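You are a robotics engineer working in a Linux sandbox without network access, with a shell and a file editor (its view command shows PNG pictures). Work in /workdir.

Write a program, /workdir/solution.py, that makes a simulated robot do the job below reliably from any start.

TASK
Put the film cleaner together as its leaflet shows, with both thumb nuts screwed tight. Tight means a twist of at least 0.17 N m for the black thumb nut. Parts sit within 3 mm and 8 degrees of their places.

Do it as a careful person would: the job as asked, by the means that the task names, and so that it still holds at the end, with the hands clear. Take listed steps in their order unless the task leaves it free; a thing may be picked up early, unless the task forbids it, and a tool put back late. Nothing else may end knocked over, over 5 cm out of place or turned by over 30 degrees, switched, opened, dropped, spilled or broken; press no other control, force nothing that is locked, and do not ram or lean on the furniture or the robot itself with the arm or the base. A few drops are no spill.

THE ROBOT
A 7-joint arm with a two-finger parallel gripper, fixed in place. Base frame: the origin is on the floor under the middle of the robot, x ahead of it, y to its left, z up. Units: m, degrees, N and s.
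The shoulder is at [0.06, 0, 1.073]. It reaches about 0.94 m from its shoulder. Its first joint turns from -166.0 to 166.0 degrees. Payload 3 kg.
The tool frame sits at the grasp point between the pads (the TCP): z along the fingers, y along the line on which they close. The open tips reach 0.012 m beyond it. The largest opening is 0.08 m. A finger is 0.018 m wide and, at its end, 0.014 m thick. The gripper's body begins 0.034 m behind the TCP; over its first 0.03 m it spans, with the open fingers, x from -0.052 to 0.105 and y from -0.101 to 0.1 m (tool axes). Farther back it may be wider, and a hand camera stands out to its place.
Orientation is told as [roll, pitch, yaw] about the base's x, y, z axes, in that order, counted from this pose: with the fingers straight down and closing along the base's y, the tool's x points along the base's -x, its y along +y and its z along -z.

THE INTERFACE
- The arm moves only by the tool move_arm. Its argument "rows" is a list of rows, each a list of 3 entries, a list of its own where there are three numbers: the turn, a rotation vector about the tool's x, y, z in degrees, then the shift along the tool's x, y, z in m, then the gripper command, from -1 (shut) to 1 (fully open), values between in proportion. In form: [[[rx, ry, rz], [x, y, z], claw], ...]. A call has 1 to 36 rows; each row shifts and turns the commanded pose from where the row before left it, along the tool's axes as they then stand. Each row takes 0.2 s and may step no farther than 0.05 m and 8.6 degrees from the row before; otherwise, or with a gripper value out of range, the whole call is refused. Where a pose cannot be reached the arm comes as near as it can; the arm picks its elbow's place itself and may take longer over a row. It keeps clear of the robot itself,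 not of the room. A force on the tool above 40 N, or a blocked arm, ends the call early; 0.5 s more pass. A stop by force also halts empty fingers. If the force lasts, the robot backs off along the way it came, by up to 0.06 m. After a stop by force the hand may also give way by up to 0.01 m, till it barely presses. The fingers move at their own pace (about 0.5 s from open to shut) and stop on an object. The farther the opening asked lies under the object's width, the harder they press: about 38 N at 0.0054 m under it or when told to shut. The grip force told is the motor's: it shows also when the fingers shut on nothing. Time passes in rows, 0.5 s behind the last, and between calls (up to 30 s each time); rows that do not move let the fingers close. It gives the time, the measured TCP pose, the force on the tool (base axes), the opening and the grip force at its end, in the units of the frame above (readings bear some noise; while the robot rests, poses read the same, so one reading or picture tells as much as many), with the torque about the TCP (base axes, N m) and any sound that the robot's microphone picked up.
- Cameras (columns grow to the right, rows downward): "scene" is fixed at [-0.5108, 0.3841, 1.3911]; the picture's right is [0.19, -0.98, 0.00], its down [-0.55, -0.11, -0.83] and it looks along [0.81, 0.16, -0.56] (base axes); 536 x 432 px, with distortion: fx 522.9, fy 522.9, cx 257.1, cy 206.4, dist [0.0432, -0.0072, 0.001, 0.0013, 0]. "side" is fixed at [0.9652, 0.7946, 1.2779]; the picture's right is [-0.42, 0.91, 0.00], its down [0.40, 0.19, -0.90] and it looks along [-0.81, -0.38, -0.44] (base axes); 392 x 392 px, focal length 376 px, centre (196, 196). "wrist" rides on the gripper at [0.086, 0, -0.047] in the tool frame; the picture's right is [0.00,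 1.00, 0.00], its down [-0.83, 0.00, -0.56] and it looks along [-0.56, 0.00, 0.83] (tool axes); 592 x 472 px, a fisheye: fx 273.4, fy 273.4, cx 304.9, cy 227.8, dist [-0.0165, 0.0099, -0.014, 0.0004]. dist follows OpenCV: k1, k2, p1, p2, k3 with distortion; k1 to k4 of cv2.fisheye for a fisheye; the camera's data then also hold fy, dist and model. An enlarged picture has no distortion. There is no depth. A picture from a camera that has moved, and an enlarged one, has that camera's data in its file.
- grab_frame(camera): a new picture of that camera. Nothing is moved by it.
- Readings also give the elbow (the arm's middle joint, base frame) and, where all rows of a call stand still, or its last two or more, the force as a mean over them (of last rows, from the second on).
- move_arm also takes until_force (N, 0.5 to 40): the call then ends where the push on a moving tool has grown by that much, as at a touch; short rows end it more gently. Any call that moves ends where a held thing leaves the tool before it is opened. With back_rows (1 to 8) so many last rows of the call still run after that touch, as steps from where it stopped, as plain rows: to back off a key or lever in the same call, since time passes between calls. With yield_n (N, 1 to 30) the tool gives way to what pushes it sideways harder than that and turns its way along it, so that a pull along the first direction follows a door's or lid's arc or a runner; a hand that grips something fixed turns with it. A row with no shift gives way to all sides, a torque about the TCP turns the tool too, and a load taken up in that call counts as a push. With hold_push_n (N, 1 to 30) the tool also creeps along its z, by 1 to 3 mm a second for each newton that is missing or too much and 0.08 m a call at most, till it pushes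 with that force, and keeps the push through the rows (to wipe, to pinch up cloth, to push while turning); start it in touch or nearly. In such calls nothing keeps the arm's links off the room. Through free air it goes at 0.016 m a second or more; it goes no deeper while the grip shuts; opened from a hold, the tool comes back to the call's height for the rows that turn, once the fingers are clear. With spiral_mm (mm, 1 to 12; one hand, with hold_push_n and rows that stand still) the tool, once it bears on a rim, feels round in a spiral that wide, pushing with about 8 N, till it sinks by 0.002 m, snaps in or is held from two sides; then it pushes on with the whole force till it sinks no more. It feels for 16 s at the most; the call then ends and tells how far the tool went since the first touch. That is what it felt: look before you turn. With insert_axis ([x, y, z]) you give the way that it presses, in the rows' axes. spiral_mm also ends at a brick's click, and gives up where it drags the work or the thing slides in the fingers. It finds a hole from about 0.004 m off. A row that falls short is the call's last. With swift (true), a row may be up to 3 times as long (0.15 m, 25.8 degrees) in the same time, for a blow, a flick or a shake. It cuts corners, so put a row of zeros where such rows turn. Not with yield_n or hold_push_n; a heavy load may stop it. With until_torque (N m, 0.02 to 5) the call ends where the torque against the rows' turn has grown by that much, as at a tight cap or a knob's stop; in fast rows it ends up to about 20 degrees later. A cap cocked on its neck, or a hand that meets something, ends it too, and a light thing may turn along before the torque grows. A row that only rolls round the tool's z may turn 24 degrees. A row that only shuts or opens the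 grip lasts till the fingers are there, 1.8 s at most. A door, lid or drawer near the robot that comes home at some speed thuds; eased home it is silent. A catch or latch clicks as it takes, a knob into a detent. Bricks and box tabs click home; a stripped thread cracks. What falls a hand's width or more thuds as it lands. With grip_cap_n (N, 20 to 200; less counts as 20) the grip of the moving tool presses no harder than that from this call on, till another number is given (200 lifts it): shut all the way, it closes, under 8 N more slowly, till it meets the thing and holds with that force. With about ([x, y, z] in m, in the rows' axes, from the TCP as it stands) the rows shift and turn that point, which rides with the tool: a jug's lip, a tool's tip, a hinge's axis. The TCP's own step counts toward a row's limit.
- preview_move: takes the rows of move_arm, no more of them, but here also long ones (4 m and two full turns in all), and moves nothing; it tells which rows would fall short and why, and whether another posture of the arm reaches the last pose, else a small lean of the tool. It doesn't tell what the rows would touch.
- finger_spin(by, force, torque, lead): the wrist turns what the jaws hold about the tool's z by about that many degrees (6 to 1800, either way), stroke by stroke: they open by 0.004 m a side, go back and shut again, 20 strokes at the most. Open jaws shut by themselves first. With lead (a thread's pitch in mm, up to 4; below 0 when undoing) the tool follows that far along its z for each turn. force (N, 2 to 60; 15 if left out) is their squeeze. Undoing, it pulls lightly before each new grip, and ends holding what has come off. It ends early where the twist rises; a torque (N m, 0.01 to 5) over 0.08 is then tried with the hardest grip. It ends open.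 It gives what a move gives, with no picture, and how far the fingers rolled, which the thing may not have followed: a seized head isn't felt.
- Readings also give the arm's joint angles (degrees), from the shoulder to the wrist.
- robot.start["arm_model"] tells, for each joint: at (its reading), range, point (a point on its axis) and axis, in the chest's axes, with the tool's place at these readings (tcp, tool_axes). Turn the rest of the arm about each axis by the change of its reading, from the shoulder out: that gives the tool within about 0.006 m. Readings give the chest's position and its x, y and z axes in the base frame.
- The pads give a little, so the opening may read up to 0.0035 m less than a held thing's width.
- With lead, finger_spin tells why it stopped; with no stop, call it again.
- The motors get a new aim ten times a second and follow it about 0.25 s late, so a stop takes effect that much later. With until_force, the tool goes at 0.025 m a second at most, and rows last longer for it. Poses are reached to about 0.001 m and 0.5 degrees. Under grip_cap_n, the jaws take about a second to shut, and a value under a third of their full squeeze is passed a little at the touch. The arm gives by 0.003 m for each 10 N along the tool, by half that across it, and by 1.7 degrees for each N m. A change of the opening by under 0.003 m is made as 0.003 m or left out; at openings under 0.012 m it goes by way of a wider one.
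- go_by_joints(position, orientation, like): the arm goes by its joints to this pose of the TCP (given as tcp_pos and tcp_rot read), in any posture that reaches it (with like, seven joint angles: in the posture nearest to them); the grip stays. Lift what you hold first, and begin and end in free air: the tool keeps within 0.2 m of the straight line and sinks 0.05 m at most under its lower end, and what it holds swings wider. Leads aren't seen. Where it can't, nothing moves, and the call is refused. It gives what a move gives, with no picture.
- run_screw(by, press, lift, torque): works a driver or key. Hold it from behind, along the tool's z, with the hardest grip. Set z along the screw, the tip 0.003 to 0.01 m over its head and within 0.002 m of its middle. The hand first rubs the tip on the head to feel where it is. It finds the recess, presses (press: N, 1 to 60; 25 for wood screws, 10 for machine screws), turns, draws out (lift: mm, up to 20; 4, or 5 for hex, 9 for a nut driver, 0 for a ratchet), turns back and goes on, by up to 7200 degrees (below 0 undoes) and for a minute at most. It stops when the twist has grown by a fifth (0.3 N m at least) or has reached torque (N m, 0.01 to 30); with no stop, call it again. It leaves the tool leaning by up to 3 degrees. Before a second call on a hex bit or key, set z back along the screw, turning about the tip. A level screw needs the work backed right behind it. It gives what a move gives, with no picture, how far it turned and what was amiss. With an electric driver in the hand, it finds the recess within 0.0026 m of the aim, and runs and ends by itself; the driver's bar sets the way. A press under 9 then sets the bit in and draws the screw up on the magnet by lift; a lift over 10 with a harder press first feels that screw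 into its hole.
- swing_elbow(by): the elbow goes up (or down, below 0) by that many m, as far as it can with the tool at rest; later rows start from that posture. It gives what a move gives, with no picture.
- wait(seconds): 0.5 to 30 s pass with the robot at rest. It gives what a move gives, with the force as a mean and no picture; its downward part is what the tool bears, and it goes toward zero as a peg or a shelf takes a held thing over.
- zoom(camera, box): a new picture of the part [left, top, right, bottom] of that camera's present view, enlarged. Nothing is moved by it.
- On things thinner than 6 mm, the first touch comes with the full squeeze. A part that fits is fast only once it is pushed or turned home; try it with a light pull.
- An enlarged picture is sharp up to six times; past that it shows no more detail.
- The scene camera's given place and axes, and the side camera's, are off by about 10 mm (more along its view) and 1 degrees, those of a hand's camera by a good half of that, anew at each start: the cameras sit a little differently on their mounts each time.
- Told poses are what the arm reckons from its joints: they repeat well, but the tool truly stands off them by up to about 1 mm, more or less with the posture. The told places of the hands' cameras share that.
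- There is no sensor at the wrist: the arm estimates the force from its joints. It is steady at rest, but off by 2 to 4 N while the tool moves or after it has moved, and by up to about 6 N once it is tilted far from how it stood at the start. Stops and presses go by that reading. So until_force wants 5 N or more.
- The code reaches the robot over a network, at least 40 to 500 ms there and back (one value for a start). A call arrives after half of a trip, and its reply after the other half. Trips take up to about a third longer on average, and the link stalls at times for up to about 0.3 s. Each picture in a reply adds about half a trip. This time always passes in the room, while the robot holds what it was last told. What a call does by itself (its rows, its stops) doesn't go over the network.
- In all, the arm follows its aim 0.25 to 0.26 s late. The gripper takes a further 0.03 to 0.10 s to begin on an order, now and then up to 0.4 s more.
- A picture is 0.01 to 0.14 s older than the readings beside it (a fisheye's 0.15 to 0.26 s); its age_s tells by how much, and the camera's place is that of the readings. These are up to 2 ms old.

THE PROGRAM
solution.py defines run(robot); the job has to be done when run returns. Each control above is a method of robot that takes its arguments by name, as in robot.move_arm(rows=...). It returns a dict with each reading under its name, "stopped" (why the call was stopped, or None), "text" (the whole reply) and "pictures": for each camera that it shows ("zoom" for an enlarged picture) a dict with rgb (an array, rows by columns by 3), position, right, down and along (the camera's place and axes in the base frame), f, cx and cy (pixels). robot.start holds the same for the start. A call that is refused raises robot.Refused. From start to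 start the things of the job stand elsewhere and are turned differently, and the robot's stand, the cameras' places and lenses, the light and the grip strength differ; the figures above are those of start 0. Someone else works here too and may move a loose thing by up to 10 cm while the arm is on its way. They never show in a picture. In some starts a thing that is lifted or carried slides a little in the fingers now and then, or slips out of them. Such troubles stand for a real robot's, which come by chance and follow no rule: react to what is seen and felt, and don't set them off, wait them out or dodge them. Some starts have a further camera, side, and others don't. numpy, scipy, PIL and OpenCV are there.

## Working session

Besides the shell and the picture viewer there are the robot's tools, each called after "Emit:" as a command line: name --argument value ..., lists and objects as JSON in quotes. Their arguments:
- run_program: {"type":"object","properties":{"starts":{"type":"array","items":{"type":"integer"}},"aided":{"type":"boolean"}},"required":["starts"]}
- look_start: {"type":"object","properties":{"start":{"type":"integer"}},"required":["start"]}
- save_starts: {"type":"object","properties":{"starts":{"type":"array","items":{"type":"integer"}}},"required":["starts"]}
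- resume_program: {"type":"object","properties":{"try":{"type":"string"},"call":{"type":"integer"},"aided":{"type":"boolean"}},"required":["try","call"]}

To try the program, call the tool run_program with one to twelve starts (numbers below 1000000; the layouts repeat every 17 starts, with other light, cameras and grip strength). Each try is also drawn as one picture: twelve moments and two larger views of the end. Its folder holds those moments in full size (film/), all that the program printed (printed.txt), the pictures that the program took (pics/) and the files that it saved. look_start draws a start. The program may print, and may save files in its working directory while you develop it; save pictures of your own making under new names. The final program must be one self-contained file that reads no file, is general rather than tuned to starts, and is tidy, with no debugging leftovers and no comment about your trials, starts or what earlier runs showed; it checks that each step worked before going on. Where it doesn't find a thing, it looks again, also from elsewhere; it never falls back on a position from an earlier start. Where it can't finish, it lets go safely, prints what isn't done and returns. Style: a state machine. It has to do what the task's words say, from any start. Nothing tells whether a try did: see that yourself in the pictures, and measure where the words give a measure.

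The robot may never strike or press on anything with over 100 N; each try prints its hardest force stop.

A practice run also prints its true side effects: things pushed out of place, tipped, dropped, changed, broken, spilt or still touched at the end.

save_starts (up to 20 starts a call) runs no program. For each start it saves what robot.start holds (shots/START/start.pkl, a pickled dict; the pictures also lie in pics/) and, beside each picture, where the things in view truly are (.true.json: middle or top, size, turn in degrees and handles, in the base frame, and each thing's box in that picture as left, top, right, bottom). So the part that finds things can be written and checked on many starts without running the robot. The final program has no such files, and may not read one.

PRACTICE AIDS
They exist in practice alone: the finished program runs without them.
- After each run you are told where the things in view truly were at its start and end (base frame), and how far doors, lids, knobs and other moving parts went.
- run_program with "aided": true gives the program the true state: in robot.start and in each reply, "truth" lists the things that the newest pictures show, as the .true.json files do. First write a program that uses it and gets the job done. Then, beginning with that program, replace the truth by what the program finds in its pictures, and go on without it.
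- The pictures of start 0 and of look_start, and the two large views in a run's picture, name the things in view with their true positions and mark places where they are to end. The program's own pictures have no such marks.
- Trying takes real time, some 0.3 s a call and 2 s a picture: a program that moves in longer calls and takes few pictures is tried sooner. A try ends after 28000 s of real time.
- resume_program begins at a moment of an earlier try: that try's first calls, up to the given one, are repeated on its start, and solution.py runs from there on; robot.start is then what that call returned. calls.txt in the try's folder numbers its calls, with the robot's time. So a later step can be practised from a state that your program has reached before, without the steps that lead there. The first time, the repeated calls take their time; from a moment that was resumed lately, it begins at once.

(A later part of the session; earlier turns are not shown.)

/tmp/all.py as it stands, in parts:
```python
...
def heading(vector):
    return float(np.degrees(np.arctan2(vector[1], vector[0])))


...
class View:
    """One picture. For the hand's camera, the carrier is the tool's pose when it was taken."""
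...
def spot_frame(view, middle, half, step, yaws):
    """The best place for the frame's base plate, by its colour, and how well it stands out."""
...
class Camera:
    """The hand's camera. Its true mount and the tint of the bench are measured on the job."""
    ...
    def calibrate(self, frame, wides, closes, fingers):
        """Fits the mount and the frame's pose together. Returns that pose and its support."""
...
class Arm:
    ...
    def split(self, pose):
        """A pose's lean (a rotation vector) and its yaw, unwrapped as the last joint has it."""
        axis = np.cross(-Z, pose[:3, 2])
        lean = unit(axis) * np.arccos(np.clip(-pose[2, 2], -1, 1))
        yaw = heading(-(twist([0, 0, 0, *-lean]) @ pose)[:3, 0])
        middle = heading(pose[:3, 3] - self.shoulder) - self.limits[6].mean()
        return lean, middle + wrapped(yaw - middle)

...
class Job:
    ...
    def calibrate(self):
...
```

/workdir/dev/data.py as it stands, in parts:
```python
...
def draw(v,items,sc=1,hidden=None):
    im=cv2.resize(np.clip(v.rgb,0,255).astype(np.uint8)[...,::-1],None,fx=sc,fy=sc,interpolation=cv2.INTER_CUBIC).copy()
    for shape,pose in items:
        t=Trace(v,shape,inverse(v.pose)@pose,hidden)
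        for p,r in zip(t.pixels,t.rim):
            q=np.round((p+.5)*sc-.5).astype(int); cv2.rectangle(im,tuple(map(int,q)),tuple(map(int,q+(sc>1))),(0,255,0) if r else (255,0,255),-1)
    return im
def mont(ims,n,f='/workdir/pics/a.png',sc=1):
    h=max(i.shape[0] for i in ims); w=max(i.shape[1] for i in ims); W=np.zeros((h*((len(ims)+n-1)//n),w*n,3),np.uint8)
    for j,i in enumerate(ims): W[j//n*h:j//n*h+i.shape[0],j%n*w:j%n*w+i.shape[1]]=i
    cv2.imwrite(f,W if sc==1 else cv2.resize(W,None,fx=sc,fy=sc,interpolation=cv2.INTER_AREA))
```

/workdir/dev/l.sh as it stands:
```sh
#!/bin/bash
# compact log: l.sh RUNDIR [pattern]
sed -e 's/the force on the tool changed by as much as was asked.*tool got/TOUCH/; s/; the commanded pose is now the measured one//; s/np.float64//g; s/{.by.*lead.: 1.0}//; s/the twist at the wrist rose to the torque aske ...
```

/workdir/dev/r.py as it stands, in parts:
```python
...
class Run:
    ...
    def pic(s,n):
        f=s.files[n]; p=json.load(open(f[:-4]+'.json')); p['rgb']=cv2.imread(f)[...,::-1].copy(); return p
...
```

```bash
cd /workdir; dev/l.sh runs/019_start10 . 190 | head -75
```

```text
[ 3 0] spot 0.48 [156.0 564.0] 0 0.4s
[ 3 0] spot 0.61 [148.0 556.0] 0 0.4s
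[ 3 0] spot 0.47 [124.0 548.0] 0 0.3s
[ 6 6] spot 0.59 [150.0 552.0] 0 0.1s
[ 20 22] calib 0.58 [153.8 557.1 748.2] 0.63 mount [ -0.8 5.3 -11.2] rot [-0.5 0.0 -1.1] shoulder [-100.1 -555.9 324.7] 1.3s
[ 29 36] leaflet 0.69 [ 40.4 219.5 -0.0] yaw -1.0 xz -0.0 tilt 0.0 1.0s
[ 29 36] found 9 in 4 views 7.1s: blue [ 218 -146 11] | blue [-51 101 11] | white [-20 15 19] | white [-19 7 36] | yellow [-94 113 4] | red [ 343 -179 7] | red [ 71 183 15] | black [ 73 143 
[ 29 36] task white seats=False cost 6.1 play 16 w 26 hold [-33.3 0.0 2.3] tool [-18.4 39.5 41.8] z[ -0.9 -39.7 -91.8] cam 89 2.5s
[ 33 53] near 0.25 moved [-2.7 2.9 -0.1] 1.5 ERR [-2.1 -1.5 20.7] dyaw -0.9 ttilt 6
[ 33 53] !! Setback('the white roll is not where it was')
[ 44 72] found 9 in 4 views 6.1s: blue [ 218 -147 11] | blue [-49 102 11] | white [181 122 17] | white [-17 12 26] | yellow [-91 111 4] | red [ 343 -179 7] | red [ 73 183 15] | black [334 -7
[ 44 72] task white seats=True cost 4.9 play 16 w 26 hold [32.8 -0.2 2.6] tool [-15.6 44.0 31.7] z[ -8.7 -21.5 -97.3] cam 90 3.2s
[ 48 89] near 0.68 moved [-6.5 5.6 -0.4] 1.6 ERR [-3.3 6.0 10.8] dyaw -0.4 ttilt 6
[ 50 90] near 0.43 moved [-5.7 1.7 -0.4] 0.3 ERR [-2.5 2.2 10.8] dyaw 0.1 ttilt 6
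[ 54 96] held 0.88 moved [ 5.7 -1.8 1.4] rot [-0.4 -5.9 -1.6] gap 0.0241 40.8 ERR [-1.5 7.5 8.1] dyaw 0.0 ttilt 4
[ 56 101] > move_arm {} stopped in row 4: the held thing left the tool F [0.0, -0.9, -0.6] gap 0.0 tcp [-19.8 45.6 136.2]
[ 56 101] !! Setback('the arm stopped: stopped in row 4: the held thing left the tool')
[ 67 119] found 9 in 4 views 6.5s: blue [ 218 -147 11] | blue [-56 64 11] | white [180 125 17] | white [40 45 36] | yellow [-91 112 4] | red [ 343 -179 7] | red [ 74 182 16] | black [333 -79
[ 67 119] task white seats=False cost 5.1 play 16 w 26 hold [10.7 0.0 2.3] tool [41.9 53.5 29.4] z[-10.1 -28.9 -95.2] cam -101 5.7s
[ 71 137] near 0.38 moved [ 2.0 -5.8 0.3] 1.7 ERR [ 3.8 7.5 21.1] dyaw -3.9 ttilt 73
[ 71 137] !! Setback('the white roll is not where it was')
[ 82 153] found 9 in 4 views 6.2s: blue [-60 63 11] | blue [ 219 -146 11] | white [178 124 15] | white [38 34 23] | yellow [-93 115 4] | red [ 343 -179 8] | red [ 69 184 13] | black [334 -78
[ 82 153] task white seats=True cost 4.0 play 16 w 26 hold [-32.0 -0.2 2.7] tool [40.1 66.0 22.3] z[ 7.7 -11.0 -99.1] cam 86 2.7s
[ 86 167] near 0.69 moved [-3.7 0.6 0.2] 1.4 ERR [-4.3 3.0 8.3] dyaw -0.2 ttilt 73
[ 88 169] near 0.54 moved [-3.7 0.3 0.2] 1.2 ERR [-4.2 2.8 8.3] dyaw -0.2 ttilt 73
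[ 92 174] held 0.82 moved [ 2.3 -2.1 0.4] rot [-0.1 5.4 -1.1] gap 0.0252 40.3 ERR [-3.1 6.6 7.8] dyaw 0.1 ttilt 76
[ 95 182] held 0.79 moved [-0.2 -1.5 -0.2] rot [ 0.0 0.4 -0.1] gap 0.0252 41.2 ERR [5.9 2.4 8.7] dyaw 0.6 ttilt 61
[ 95 182] frame 0.16 [ 0.4 0.1 -0.0] rot [-0.0 0.0 -0.0]
[ 97 186] > move_arm {'until_force': 12} stopped in row 6: TOUCH F [-0.5, 1.9, -1.0] gap 0.0252 tcp [ 30.7 -0.4 115.4]
[ 97 186] lowered, 32.0 above; err [ 0.3 3.4 32.0] [ 0.5 0.2 -0.2] F [-0.5 1.9 -1.0] [30.4 -3.9 83.4] z[-10.1 17.5 -97.9] cam -0
[100 188] held 0.79 moved [-0.0 0.0 -0.1] rot [ 0.0 -0.5 0.3] gap 0.0252 41.2 ERR [6.2 1.8 8.8] dyaw 0.7 ttilt 61
[100 188] frame 0.18 [ 0.6 -0.0 -0.1] rot [0.0 0.0 0.0]
[102 192] > move_arm {'until_force': 12} stopped in row 6: TOUCH F [1.0, 0.1, -2.7] gap 0.0252 tcp [ 30.7 0.4 113.7]
[102 192] lowered, 29.4 above; err [ 0.1 4.2 29.4] [ 0.5 0.3 -0.1] F [ 1.0 0.1 -2.7] [30.7 -3.9 84.3] z[ -9.1 17.4 -98.0] cam 0
[105 194] held 0.80 moved [-0.1 -0.5 -0.2] rot [ 0.0 -0.2 0.3] gap 0.0252 41.4 ERR [6.1 2.0 8.3] dyaw 0.4 ttilt 61
[105 194] frame 0.17 [ 0.5 -0.1 -0.1] rot [ 0.0 0.0 -0.0]
[107 198] > move_arm {'until_force': 12} stopped in row 6: TOUCH F [1.0, 0.6, -2.1] gap 0.0252 tcp [ 30.8 -0.2 114.5]
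[107 198] lowered, 30.9 above; err [ 0.2 4.0 30.9] [ 0.7 0.2 -0.4] F [ 1.0 0.6 -2.1] [30.6 -4.2 83.6] z[ -8.8 17.4 -98.1] cam 0
[110 201] held 0.82 moved [-0.1 -0.0 -0.2] rot [ 0.0 -0.4 0.2] gap 0.0252 41.1 ERR [6.2 2.3 8.8] dyaw 0.2 ttilt 61
[110 201] frame 0.18 [ 0.3 0.1 -0.1] rot [-0.0 0.0 0.0]
[112 204] > move_arm {'until_force': 12} stopped in row 6: TOUCH F [0.6, 0.3, -1.1] gap 0.0252 tcp [ 31.5 -0.3 114.3]
[112 204] lowered, 30.7 above; err [ 1.0 3.7 30.7] [ 0.6 0.0 -0.2] F [ 0.6 0.3 -1.1] [30.5 -4.0 83.6] z[ -8.0 17.4 -98.2] cam 0
[113 205] !! Setback('the white roll does not go in')
[116 208] held 0.82 moved [-0.1 -0.1 -0.1] rot [ 0.0 -0.3 0.1] gap 0.0252 40.7 ERR [6.0 2.3 9.0] dyaw 0.7 ttilt 62
[116 208] frame 0.17 [ 0.4 -0.1 -0.0] rot [ 0.0 0.0 -0.0]
[118 212] > move_arm {'until_force': 12} stopped in row 6: TOUCH F [-0.6, 3.1, 0.6] gap 0.0252 tcp [ 31.3 -1.7 116.4]
[118 212] lowered, 33.0 above; err [ 0.6 2.5 33.0] [ 0.5 -0.0 -0.4] F [-0.6 3.1 0.6] [30.7 -4.2 83.4] z[ -7.5 17.4 -98.2] cam 0
[121 215] held 0.81 moved [-0.0 0.3 -0.2] rot [ 0.0 -0.6 0.1] gap 0.0252 41.2 ERR [5.2 2.1 8.5] dyaw 0.4 ttilt 61
[121 215] frame 0.16 [ 0.2 0.1 -0.0] rot [-0.0 -0.0 0.0]
[123 218] > move_arm {'until_force': 12} stopped in row 6: TOUCH F [1.8, 3.3, -1.4] gap 0.0252 tcp [ 30.9 -1.1 115.8]
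[123 218] lowered, 32.4 above; err [ 0.4 2.6 32.4] [ 0.5 0.0 -0.2] F [ 1.8 3.3 -1.4] [30.5 -3.6 83.4] z[ -6.4 17.4 -98.3] cam 1
[126 221] held 0.83 moved [ 0.0 -0.2 -0.2] rot [ 0.0 -0.2 0.0] gap 0.0252 41.1 ERR [6.0 2.8 8.0] dyaw -0.1 ttilt 62
[126 221] frame 0.17 [ 0.4 0.3 -0.0] rot [-0.0 0.0 0.0]
[128 224] > move_arm {'until_force': 12} stopped in row 6: TOUCH F [1.9, 1.5, -1.9] gap 0.0252 tcp [ 31.8 -0.6 114.8]
[128 224] lowered, 35.5 above; err [ 1.1 3.1 35.5] [0.4 0.2 0.1] F [ 1.9 1.5 -1.9] [30.7 -3.7 79.3] z[ -6.0 17.4 -98.3] cam 1
[131 227] held 0.83 moved [ 0.1 -0.3 -0.1] rot [-0.0 -0.2 -0.0] gap 0.0252 40.8 ERR [5.9 2.4 8.8] dyaw 0.5 ttilt 62
[131 227] frame 0.16 [ 0.1 -0.1 -0.0] rot [ 0.0 0.0 -0.0]
[133 230] > move_arm {'until_force': 12} stopped in row 6: TOUCH F [1.4, -0.9, -0.7] gap 0.0252 tcp [ 30.9 -0.4 114.9]
[133 230] lowered, 35.7 above; err [ 0.5 4.0 35.7] [ 0.6 -0.3 -0.4] F [ 1.4 -0.9 -0.7] [30.4 -4.4 79.2] z[ -5.7 17.4 -98.3] cam 0
[134 232] !! Setback('the white roll does not go in')
[135 233] !! Setback('there is no place to lay the white roll')
[136 235] !! Setback('there is no place to lay the white roll')
[137 236] !! Setback('there is no place to lay the white roll')
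[139 242] > move_arm {'until_force': 6} stopped in row 16: TOUCH F [0.3, 0.1, -1.7] gap 0.0252 tcp [ 30.6 -4.8 119.2]
[147 257] frame 0.59 [-1.0 0.5 -0.9] rot [-0.0 -0.0 0.1]
[147 257] seat white 0.62 off [-1.0 3.1 -3.8] askew 0.4 ERR [1.7 0.6 4.6] dyaw 1.0 ttilt 157
[156 274] found 8 in 4 views 4.8s: blue [ 218 -146 11] | blue [-59 65 11] | white [179 123 15] | yellow [-92 116 4] | red [ 343 -179 7] | red [ 71 186 13] | black [ 73 143 7] | black [332 -7
[166 299] found 9 in 9 views 12.8s: blue [ 219 -144 11] | blue [-60 57 23] | white [180 122 14] | white [-3 3 28] | yellow [-90 111 4] | red [ 342 -179 7] | red [ 71 184 10] | black [332 -79
[166 299] task blue seats=False cost 6.7 play 16 w 22 hold [32.8 0.0 5.6] tool [-92.4 63.8 26.8] z[ 34.9 -7.9 -93.4] cam -13 3.2s
[170 321] near 0.44 moved [ 3.6 6.9 -0.3] 1.9 ERR [ 1.6 2.0 15.8] dyaw -2.8 ttilt 18
[172 322] near 0.48 moved [ 3.7 7.5 -0.5] 0.6 ERR [ 1.7 2.6 15.6] dyaw -1.4 ttilt 18
[176 327] held 0.49 moved [-1.2 -0.7 4.6] rot [ 0.2 -9.4 -0.5] gap 0.0195 40.9 ERR [ 1.5 1.5 10.6] dyaw 2.2 ttilt 18
[179 335] held 0.92 moved [ 0.7 -2.6 1.9] rot [-0.5 -1.1 1.0] gap 0.0195 41.0 ERR [-1.3 4.4 9.1] dyaw 0.3 ttilt 18
[182 340] > move_arm {'until_force': 6} stopped in row 4: TOUCH F [1.5, 0.4, -0.1] gap 0.0193 tcp [ -53.4 -157.9 19.2]
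[182 340] lowered, 3.2 above; err [-0.6 0.1 3.2] [-0.0 -0.0 -0.1] F [ 1.5 0.4 -0.1] [ -52.9 -158.1 16.0] z[ 33.4 34.1 -87.9] cam 46
```

```bash
cd /workdir; grep -h calib runs/01[689]_*/log.txt | sed 's/  */ /g' | cut -c1-120; head -24 runs/019_start10/calls.txt | tr '\n' ';'; cat > dev/t_cal.py <<'EOF'
exec(open('/workdir/dev/r.py').read())
def caldata(d):
    R=Run(d); ns=sorted(R.files); calls={int(c[0]):c[3] for c in (l.split() for l in open(d+'/calls.txt')) if c[0].isdigit() and len(c)>3}
    n_cal=[int(l[1:4]) for l in open(d+'/log.txt') if ' calib ' in l][0]; ns=[n for n in ns if n<=n_cal][-9:]
    cam=Camera.__new__(Camera); cam.mount=cam.told_mount=R.snaps[0]['told']; cam.bench=None
    wides=[View(R.pic(n),cam,.08) for n in ns if calls[n]=='grab_frame']; closes=[View(R.pic(n),cam,.08) for n in ns[:-1] if calls[n]=='zoom']; fingers=View(R.pic(ns[-1]),cam,.04)
    F0=R.snaps[0]['frame']; score,F=spot_frame(wides[0],F0[:2,3],.1,.002,heading(F0[:3,0])+np.arange(-6,6.1,1.5))
    return R,cam,F,wides,closes,fingers
EOF
export OMP_NUM_THREADS=1 OPENBLAS_NUM_THREADS=1; python - <<'EOF'
exec(open('/workdir/dev/t_cal.py').read())
R,cam,F,wides,closes,fingers=caldata('/workdir/runs/019_start10')
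ims=[draw(v,[(FRAME,F)],1) for v in (wides[0],wides[2],closes[0])]
F2,s=cam.calibrate(F,wides,closes,fingers); print(F[:3,3]*1000,F2[:3,3]*1000,s)
ims+=[draw(v,[(FRAME,F2)],1) for v in (wides[0],closes[0],closes[1])]
mont(ims,3,sc=.85)
EOF
```

```text
[ 20 24] calib 0.84 [299.7 460.2 739.8] 0.08 mount [-0.9 -2.8 10.3] rot [0.4 0.1 0.3] shoulder [-240.4 -459.9 333.3] 1.5
[ 20 24] calib 0.88 [150.7 510.4 739.8] 0.02 mount [ 3.4 -3.6 13.2] rot [-0.4 0.3 0.1] shoulder [ -90.7 -510.4 333.2] 1.
[ 20 21] calib 0.86 [ 98.2 560.6 739.6] 0.21 mount [-1.4 -2.1 1.9] rot [-0.4 0.5 0.5] shoulder [ -40.2 -560.4 333.4] 1.3
[ 20 22] calib 0.87 [ 323.9 -468.3 740.6] -134.99 mount [-0.3 -0.6 10.1] rot [-0.2 -0.5 -0.1] shoulder [-144.7 -517.8 33
[ 20 22] calib 0.85 [ 99.3 459.0 739.8] -0.03 mount [-3.3 1.7 7.2] rot [-0.0 -0.3 0.3] shoulder [ -39.0 -459.0 333.2] 1.
[ 20 22] calib 0.78 [200.4 458.8 739.4] 0.08 mount [ 1.7 -4.0 -4.4] rot [-0.6 -0.2 -0.3] shoulder [-141.1 -458.6 333.6] 
[ 20 24] calib 0.85 [253.8 538.6 739.8] -44.57 mount [-0.2 -0.3 4.2] rot [ 0.5 0.6 -0.9] shoulder [ 239.8 -519.7 333.2] 
[ 20 22] calib 0.82 [ 98.8 611.4 741.2] 0.02 mount [ 0.8 0.4 -5.4] rot [-0.0 -0.0 -0.5] shoulder [ -38.9 -611.5 331.7] 1
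[ 20 22] calib 0.81 [500.5 218.6 740.5] -44.80 mount [ 6.9 1.4 -9.5] rot [-0.1 -0.1 -0.6] shoulder [-158.7 -465.6 332.4]
[ 20 22] calib 0.83 [324.2 467.0 740.1] -44.98 mount [-1.0 -3.3 6.3] rot [ 0.7 0.0 -0.1] shoulder [ 143.2 -517.0 332.9] 
[ 20 22] calib 0.58 [153.8 557.1 748.2] 0.63 mount [ -0.8 5.3 -11.2] rot [-0.5 0.0 -1.1] shoulder [-100.1 -555.9 324.7] 
[ 20 29] calib 0.81 [ 49.3 460.5 740.1] 0.14 mount [-5.9 -5.4 6.0] rot [ 0.1 1.0 -0.4] shoulder [ 9.5 -460.6 332.9] 1.4s
[ 20 25] calib 0.87 [ 49.3 608.5 740.3] 0.22 mount [3.6 0.7 5.5] rot [ 0.0 -0.5 -0.8] shoulder [ 8.5 -608.7 332.7] 1.5s
[ 20 23] calib 0.88 [466.8 326.4 739.5] -44.83 mount [-2.3 -2.4 -5.9] rot [-0.3 0.1 -0.4] shoulder [ -58.2 -518.2 333.4]
[ 20 30] calib 0.81 [100.5 560.8 739.8] -0.16 mount [-6.9 -2.5 -2.1] rot [-0.1 0.3 -0.3] shoulder [ -38.8 -561.0 333.1] 
[ 20 21] calib 0.79 [ 98.7 560.8 740.4] 0.05 mount [-8.1 -1.1 -0.4] rot [0.2 0.8 0.6] shoulder [ -39.2 -560.7 332.7] 1.5
[ 20 22] calib 0.84 [101.0 510.6 739.7] 0.09 mount [ 7.4 -0.2 1.0] rot [-0.4 -0.5 -0.4] shoulder [ -41.9 -510.5 333.3] 1
[ 20 22] calib 0.77 [200.5 458.9 739.4] -0.03 mount [ 1.9 -4.0 -4.4] rot [-0.6 -0.3 -0.2] shoulder [-140.2 -459.0 333.6]
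1 0.1 s grab_frame;2 0.3 s grab_frame;3 0.4 s grab_frame;4 2.4 s move_arm;5 5.5 s move_arm;6 5.6 s grab_frame;7 7.7 s move_arm;8 7.8 s grab_frame;9 12.3 s move_arm;10 12.4 s grab_frame;11 12.6 s zoom;12 16.1 s move_arm;13 16.2 s grab_frame;14 16.4 s zoom;15 19.8 s move_arm;16 19.9 s grab_frame;17 20.1 s zoom;18 21.2 s move_arm;19 21.3 s zoom;20 22.4 s move_arm;21 24.5 s move_arm;22 27.2 s move_arm;23 27.3 s grab_frame;24 29.9 s move_arm;[251.8 553.1 740.0] [251.3 555.3 737.1] 0.28354990588987716
```

View /workdir/pics/a.png

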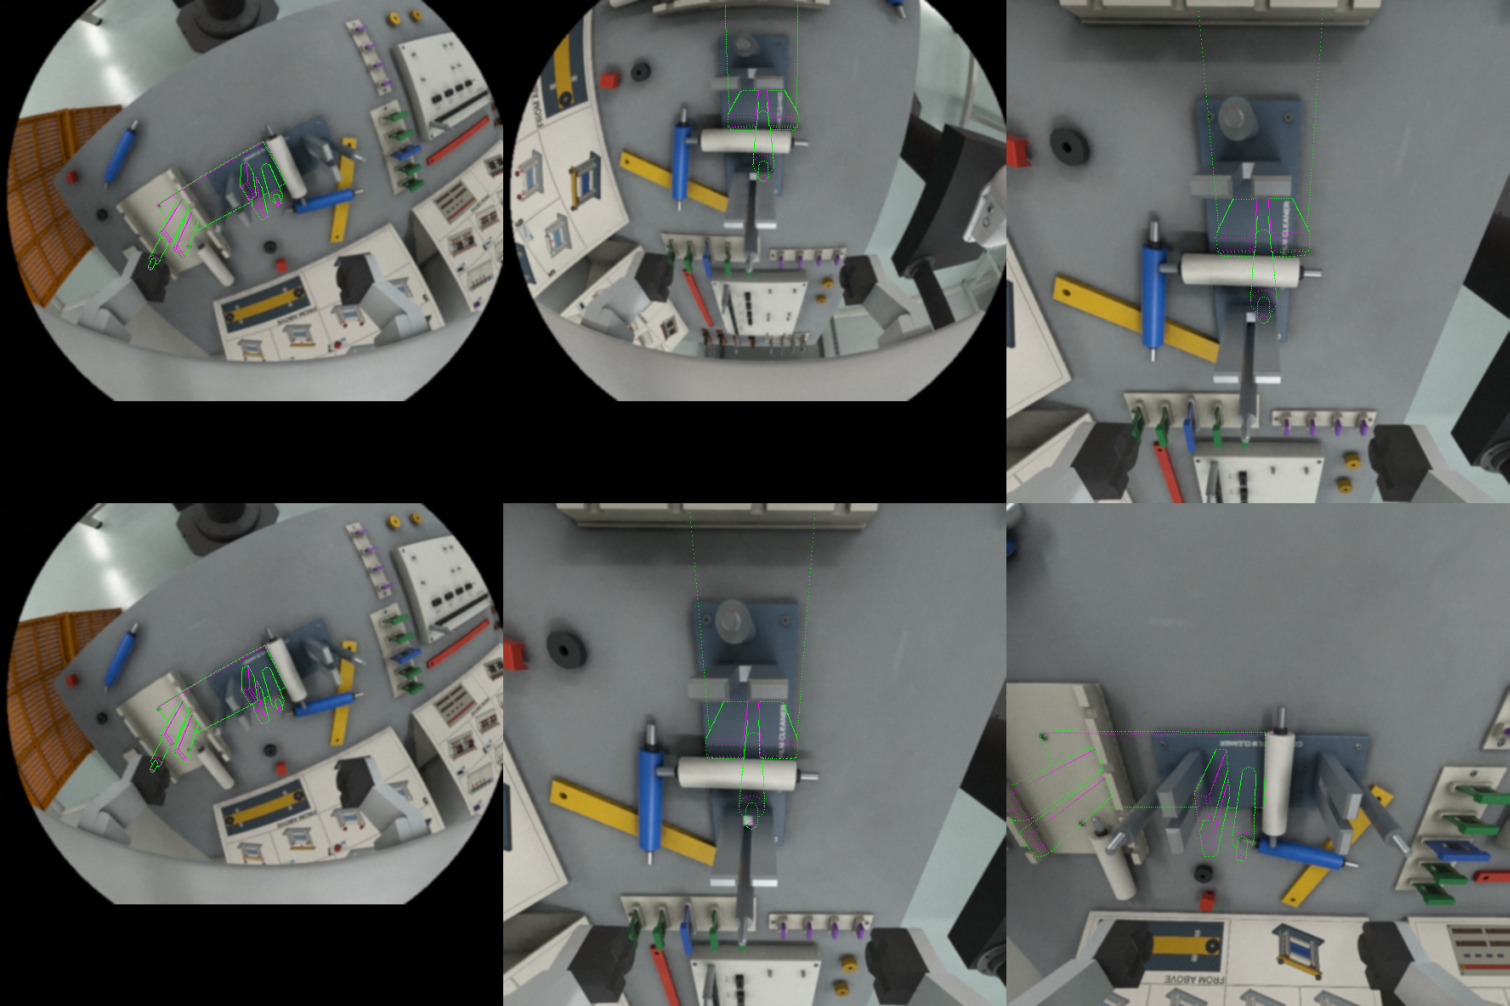

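```bash
cd /workdir && ls && wc -l src/*.py && cat dev/t_cal.py
```

```text
dev
pics
runs
shots
solution.py
src
start0
   216 src/a_geom.py
   179 src/b_models.py
   142 src/c_view.py
   106 src/d0_fit.py
   295 src/d1_find.py
   144 src/e_arm.py
   392 src/f_plan.py
   497 src/g_job.py
  1971 total
exec(open('/workdir/dev/r.py').read())
def caldata(d):
    R=Run(d); ns=sorted(R.files); calls={int(c[0]):c[3] for c in (l.split() for l in open(d+'/calls.txt')) if c[0].isdigit() and len(c)>3}
    n_cal=[int(l[1:4]) for l in open(d+'/log.txt') if ' calib ' in l][0]; ns=[n for n in ns if n<=n_cal][-9:]
    cam=Camera.__new__(Camera); cam.mount=cam.told_mount=R.snaps[0]['told']; cam.bench=None
    wides=[View(R.pic(n),cam,.08) for n in ns if calls[n]=='grab_frame']; closes=[View(R.pic(n),cam,.08) for n in ns[:-1] if calls[n]=='zoom']; fingers=View(R.pic(ns[-1]),cam,.04)
    F0=R.snaps[0]['frame']; score,F=spot_frame(wides[0],F0[:2,3],.1,.002,heading(F0[:3,0])+np.arange(-6,6.1,1.5))
    return R,cam,F,wides,closes,fingers
```

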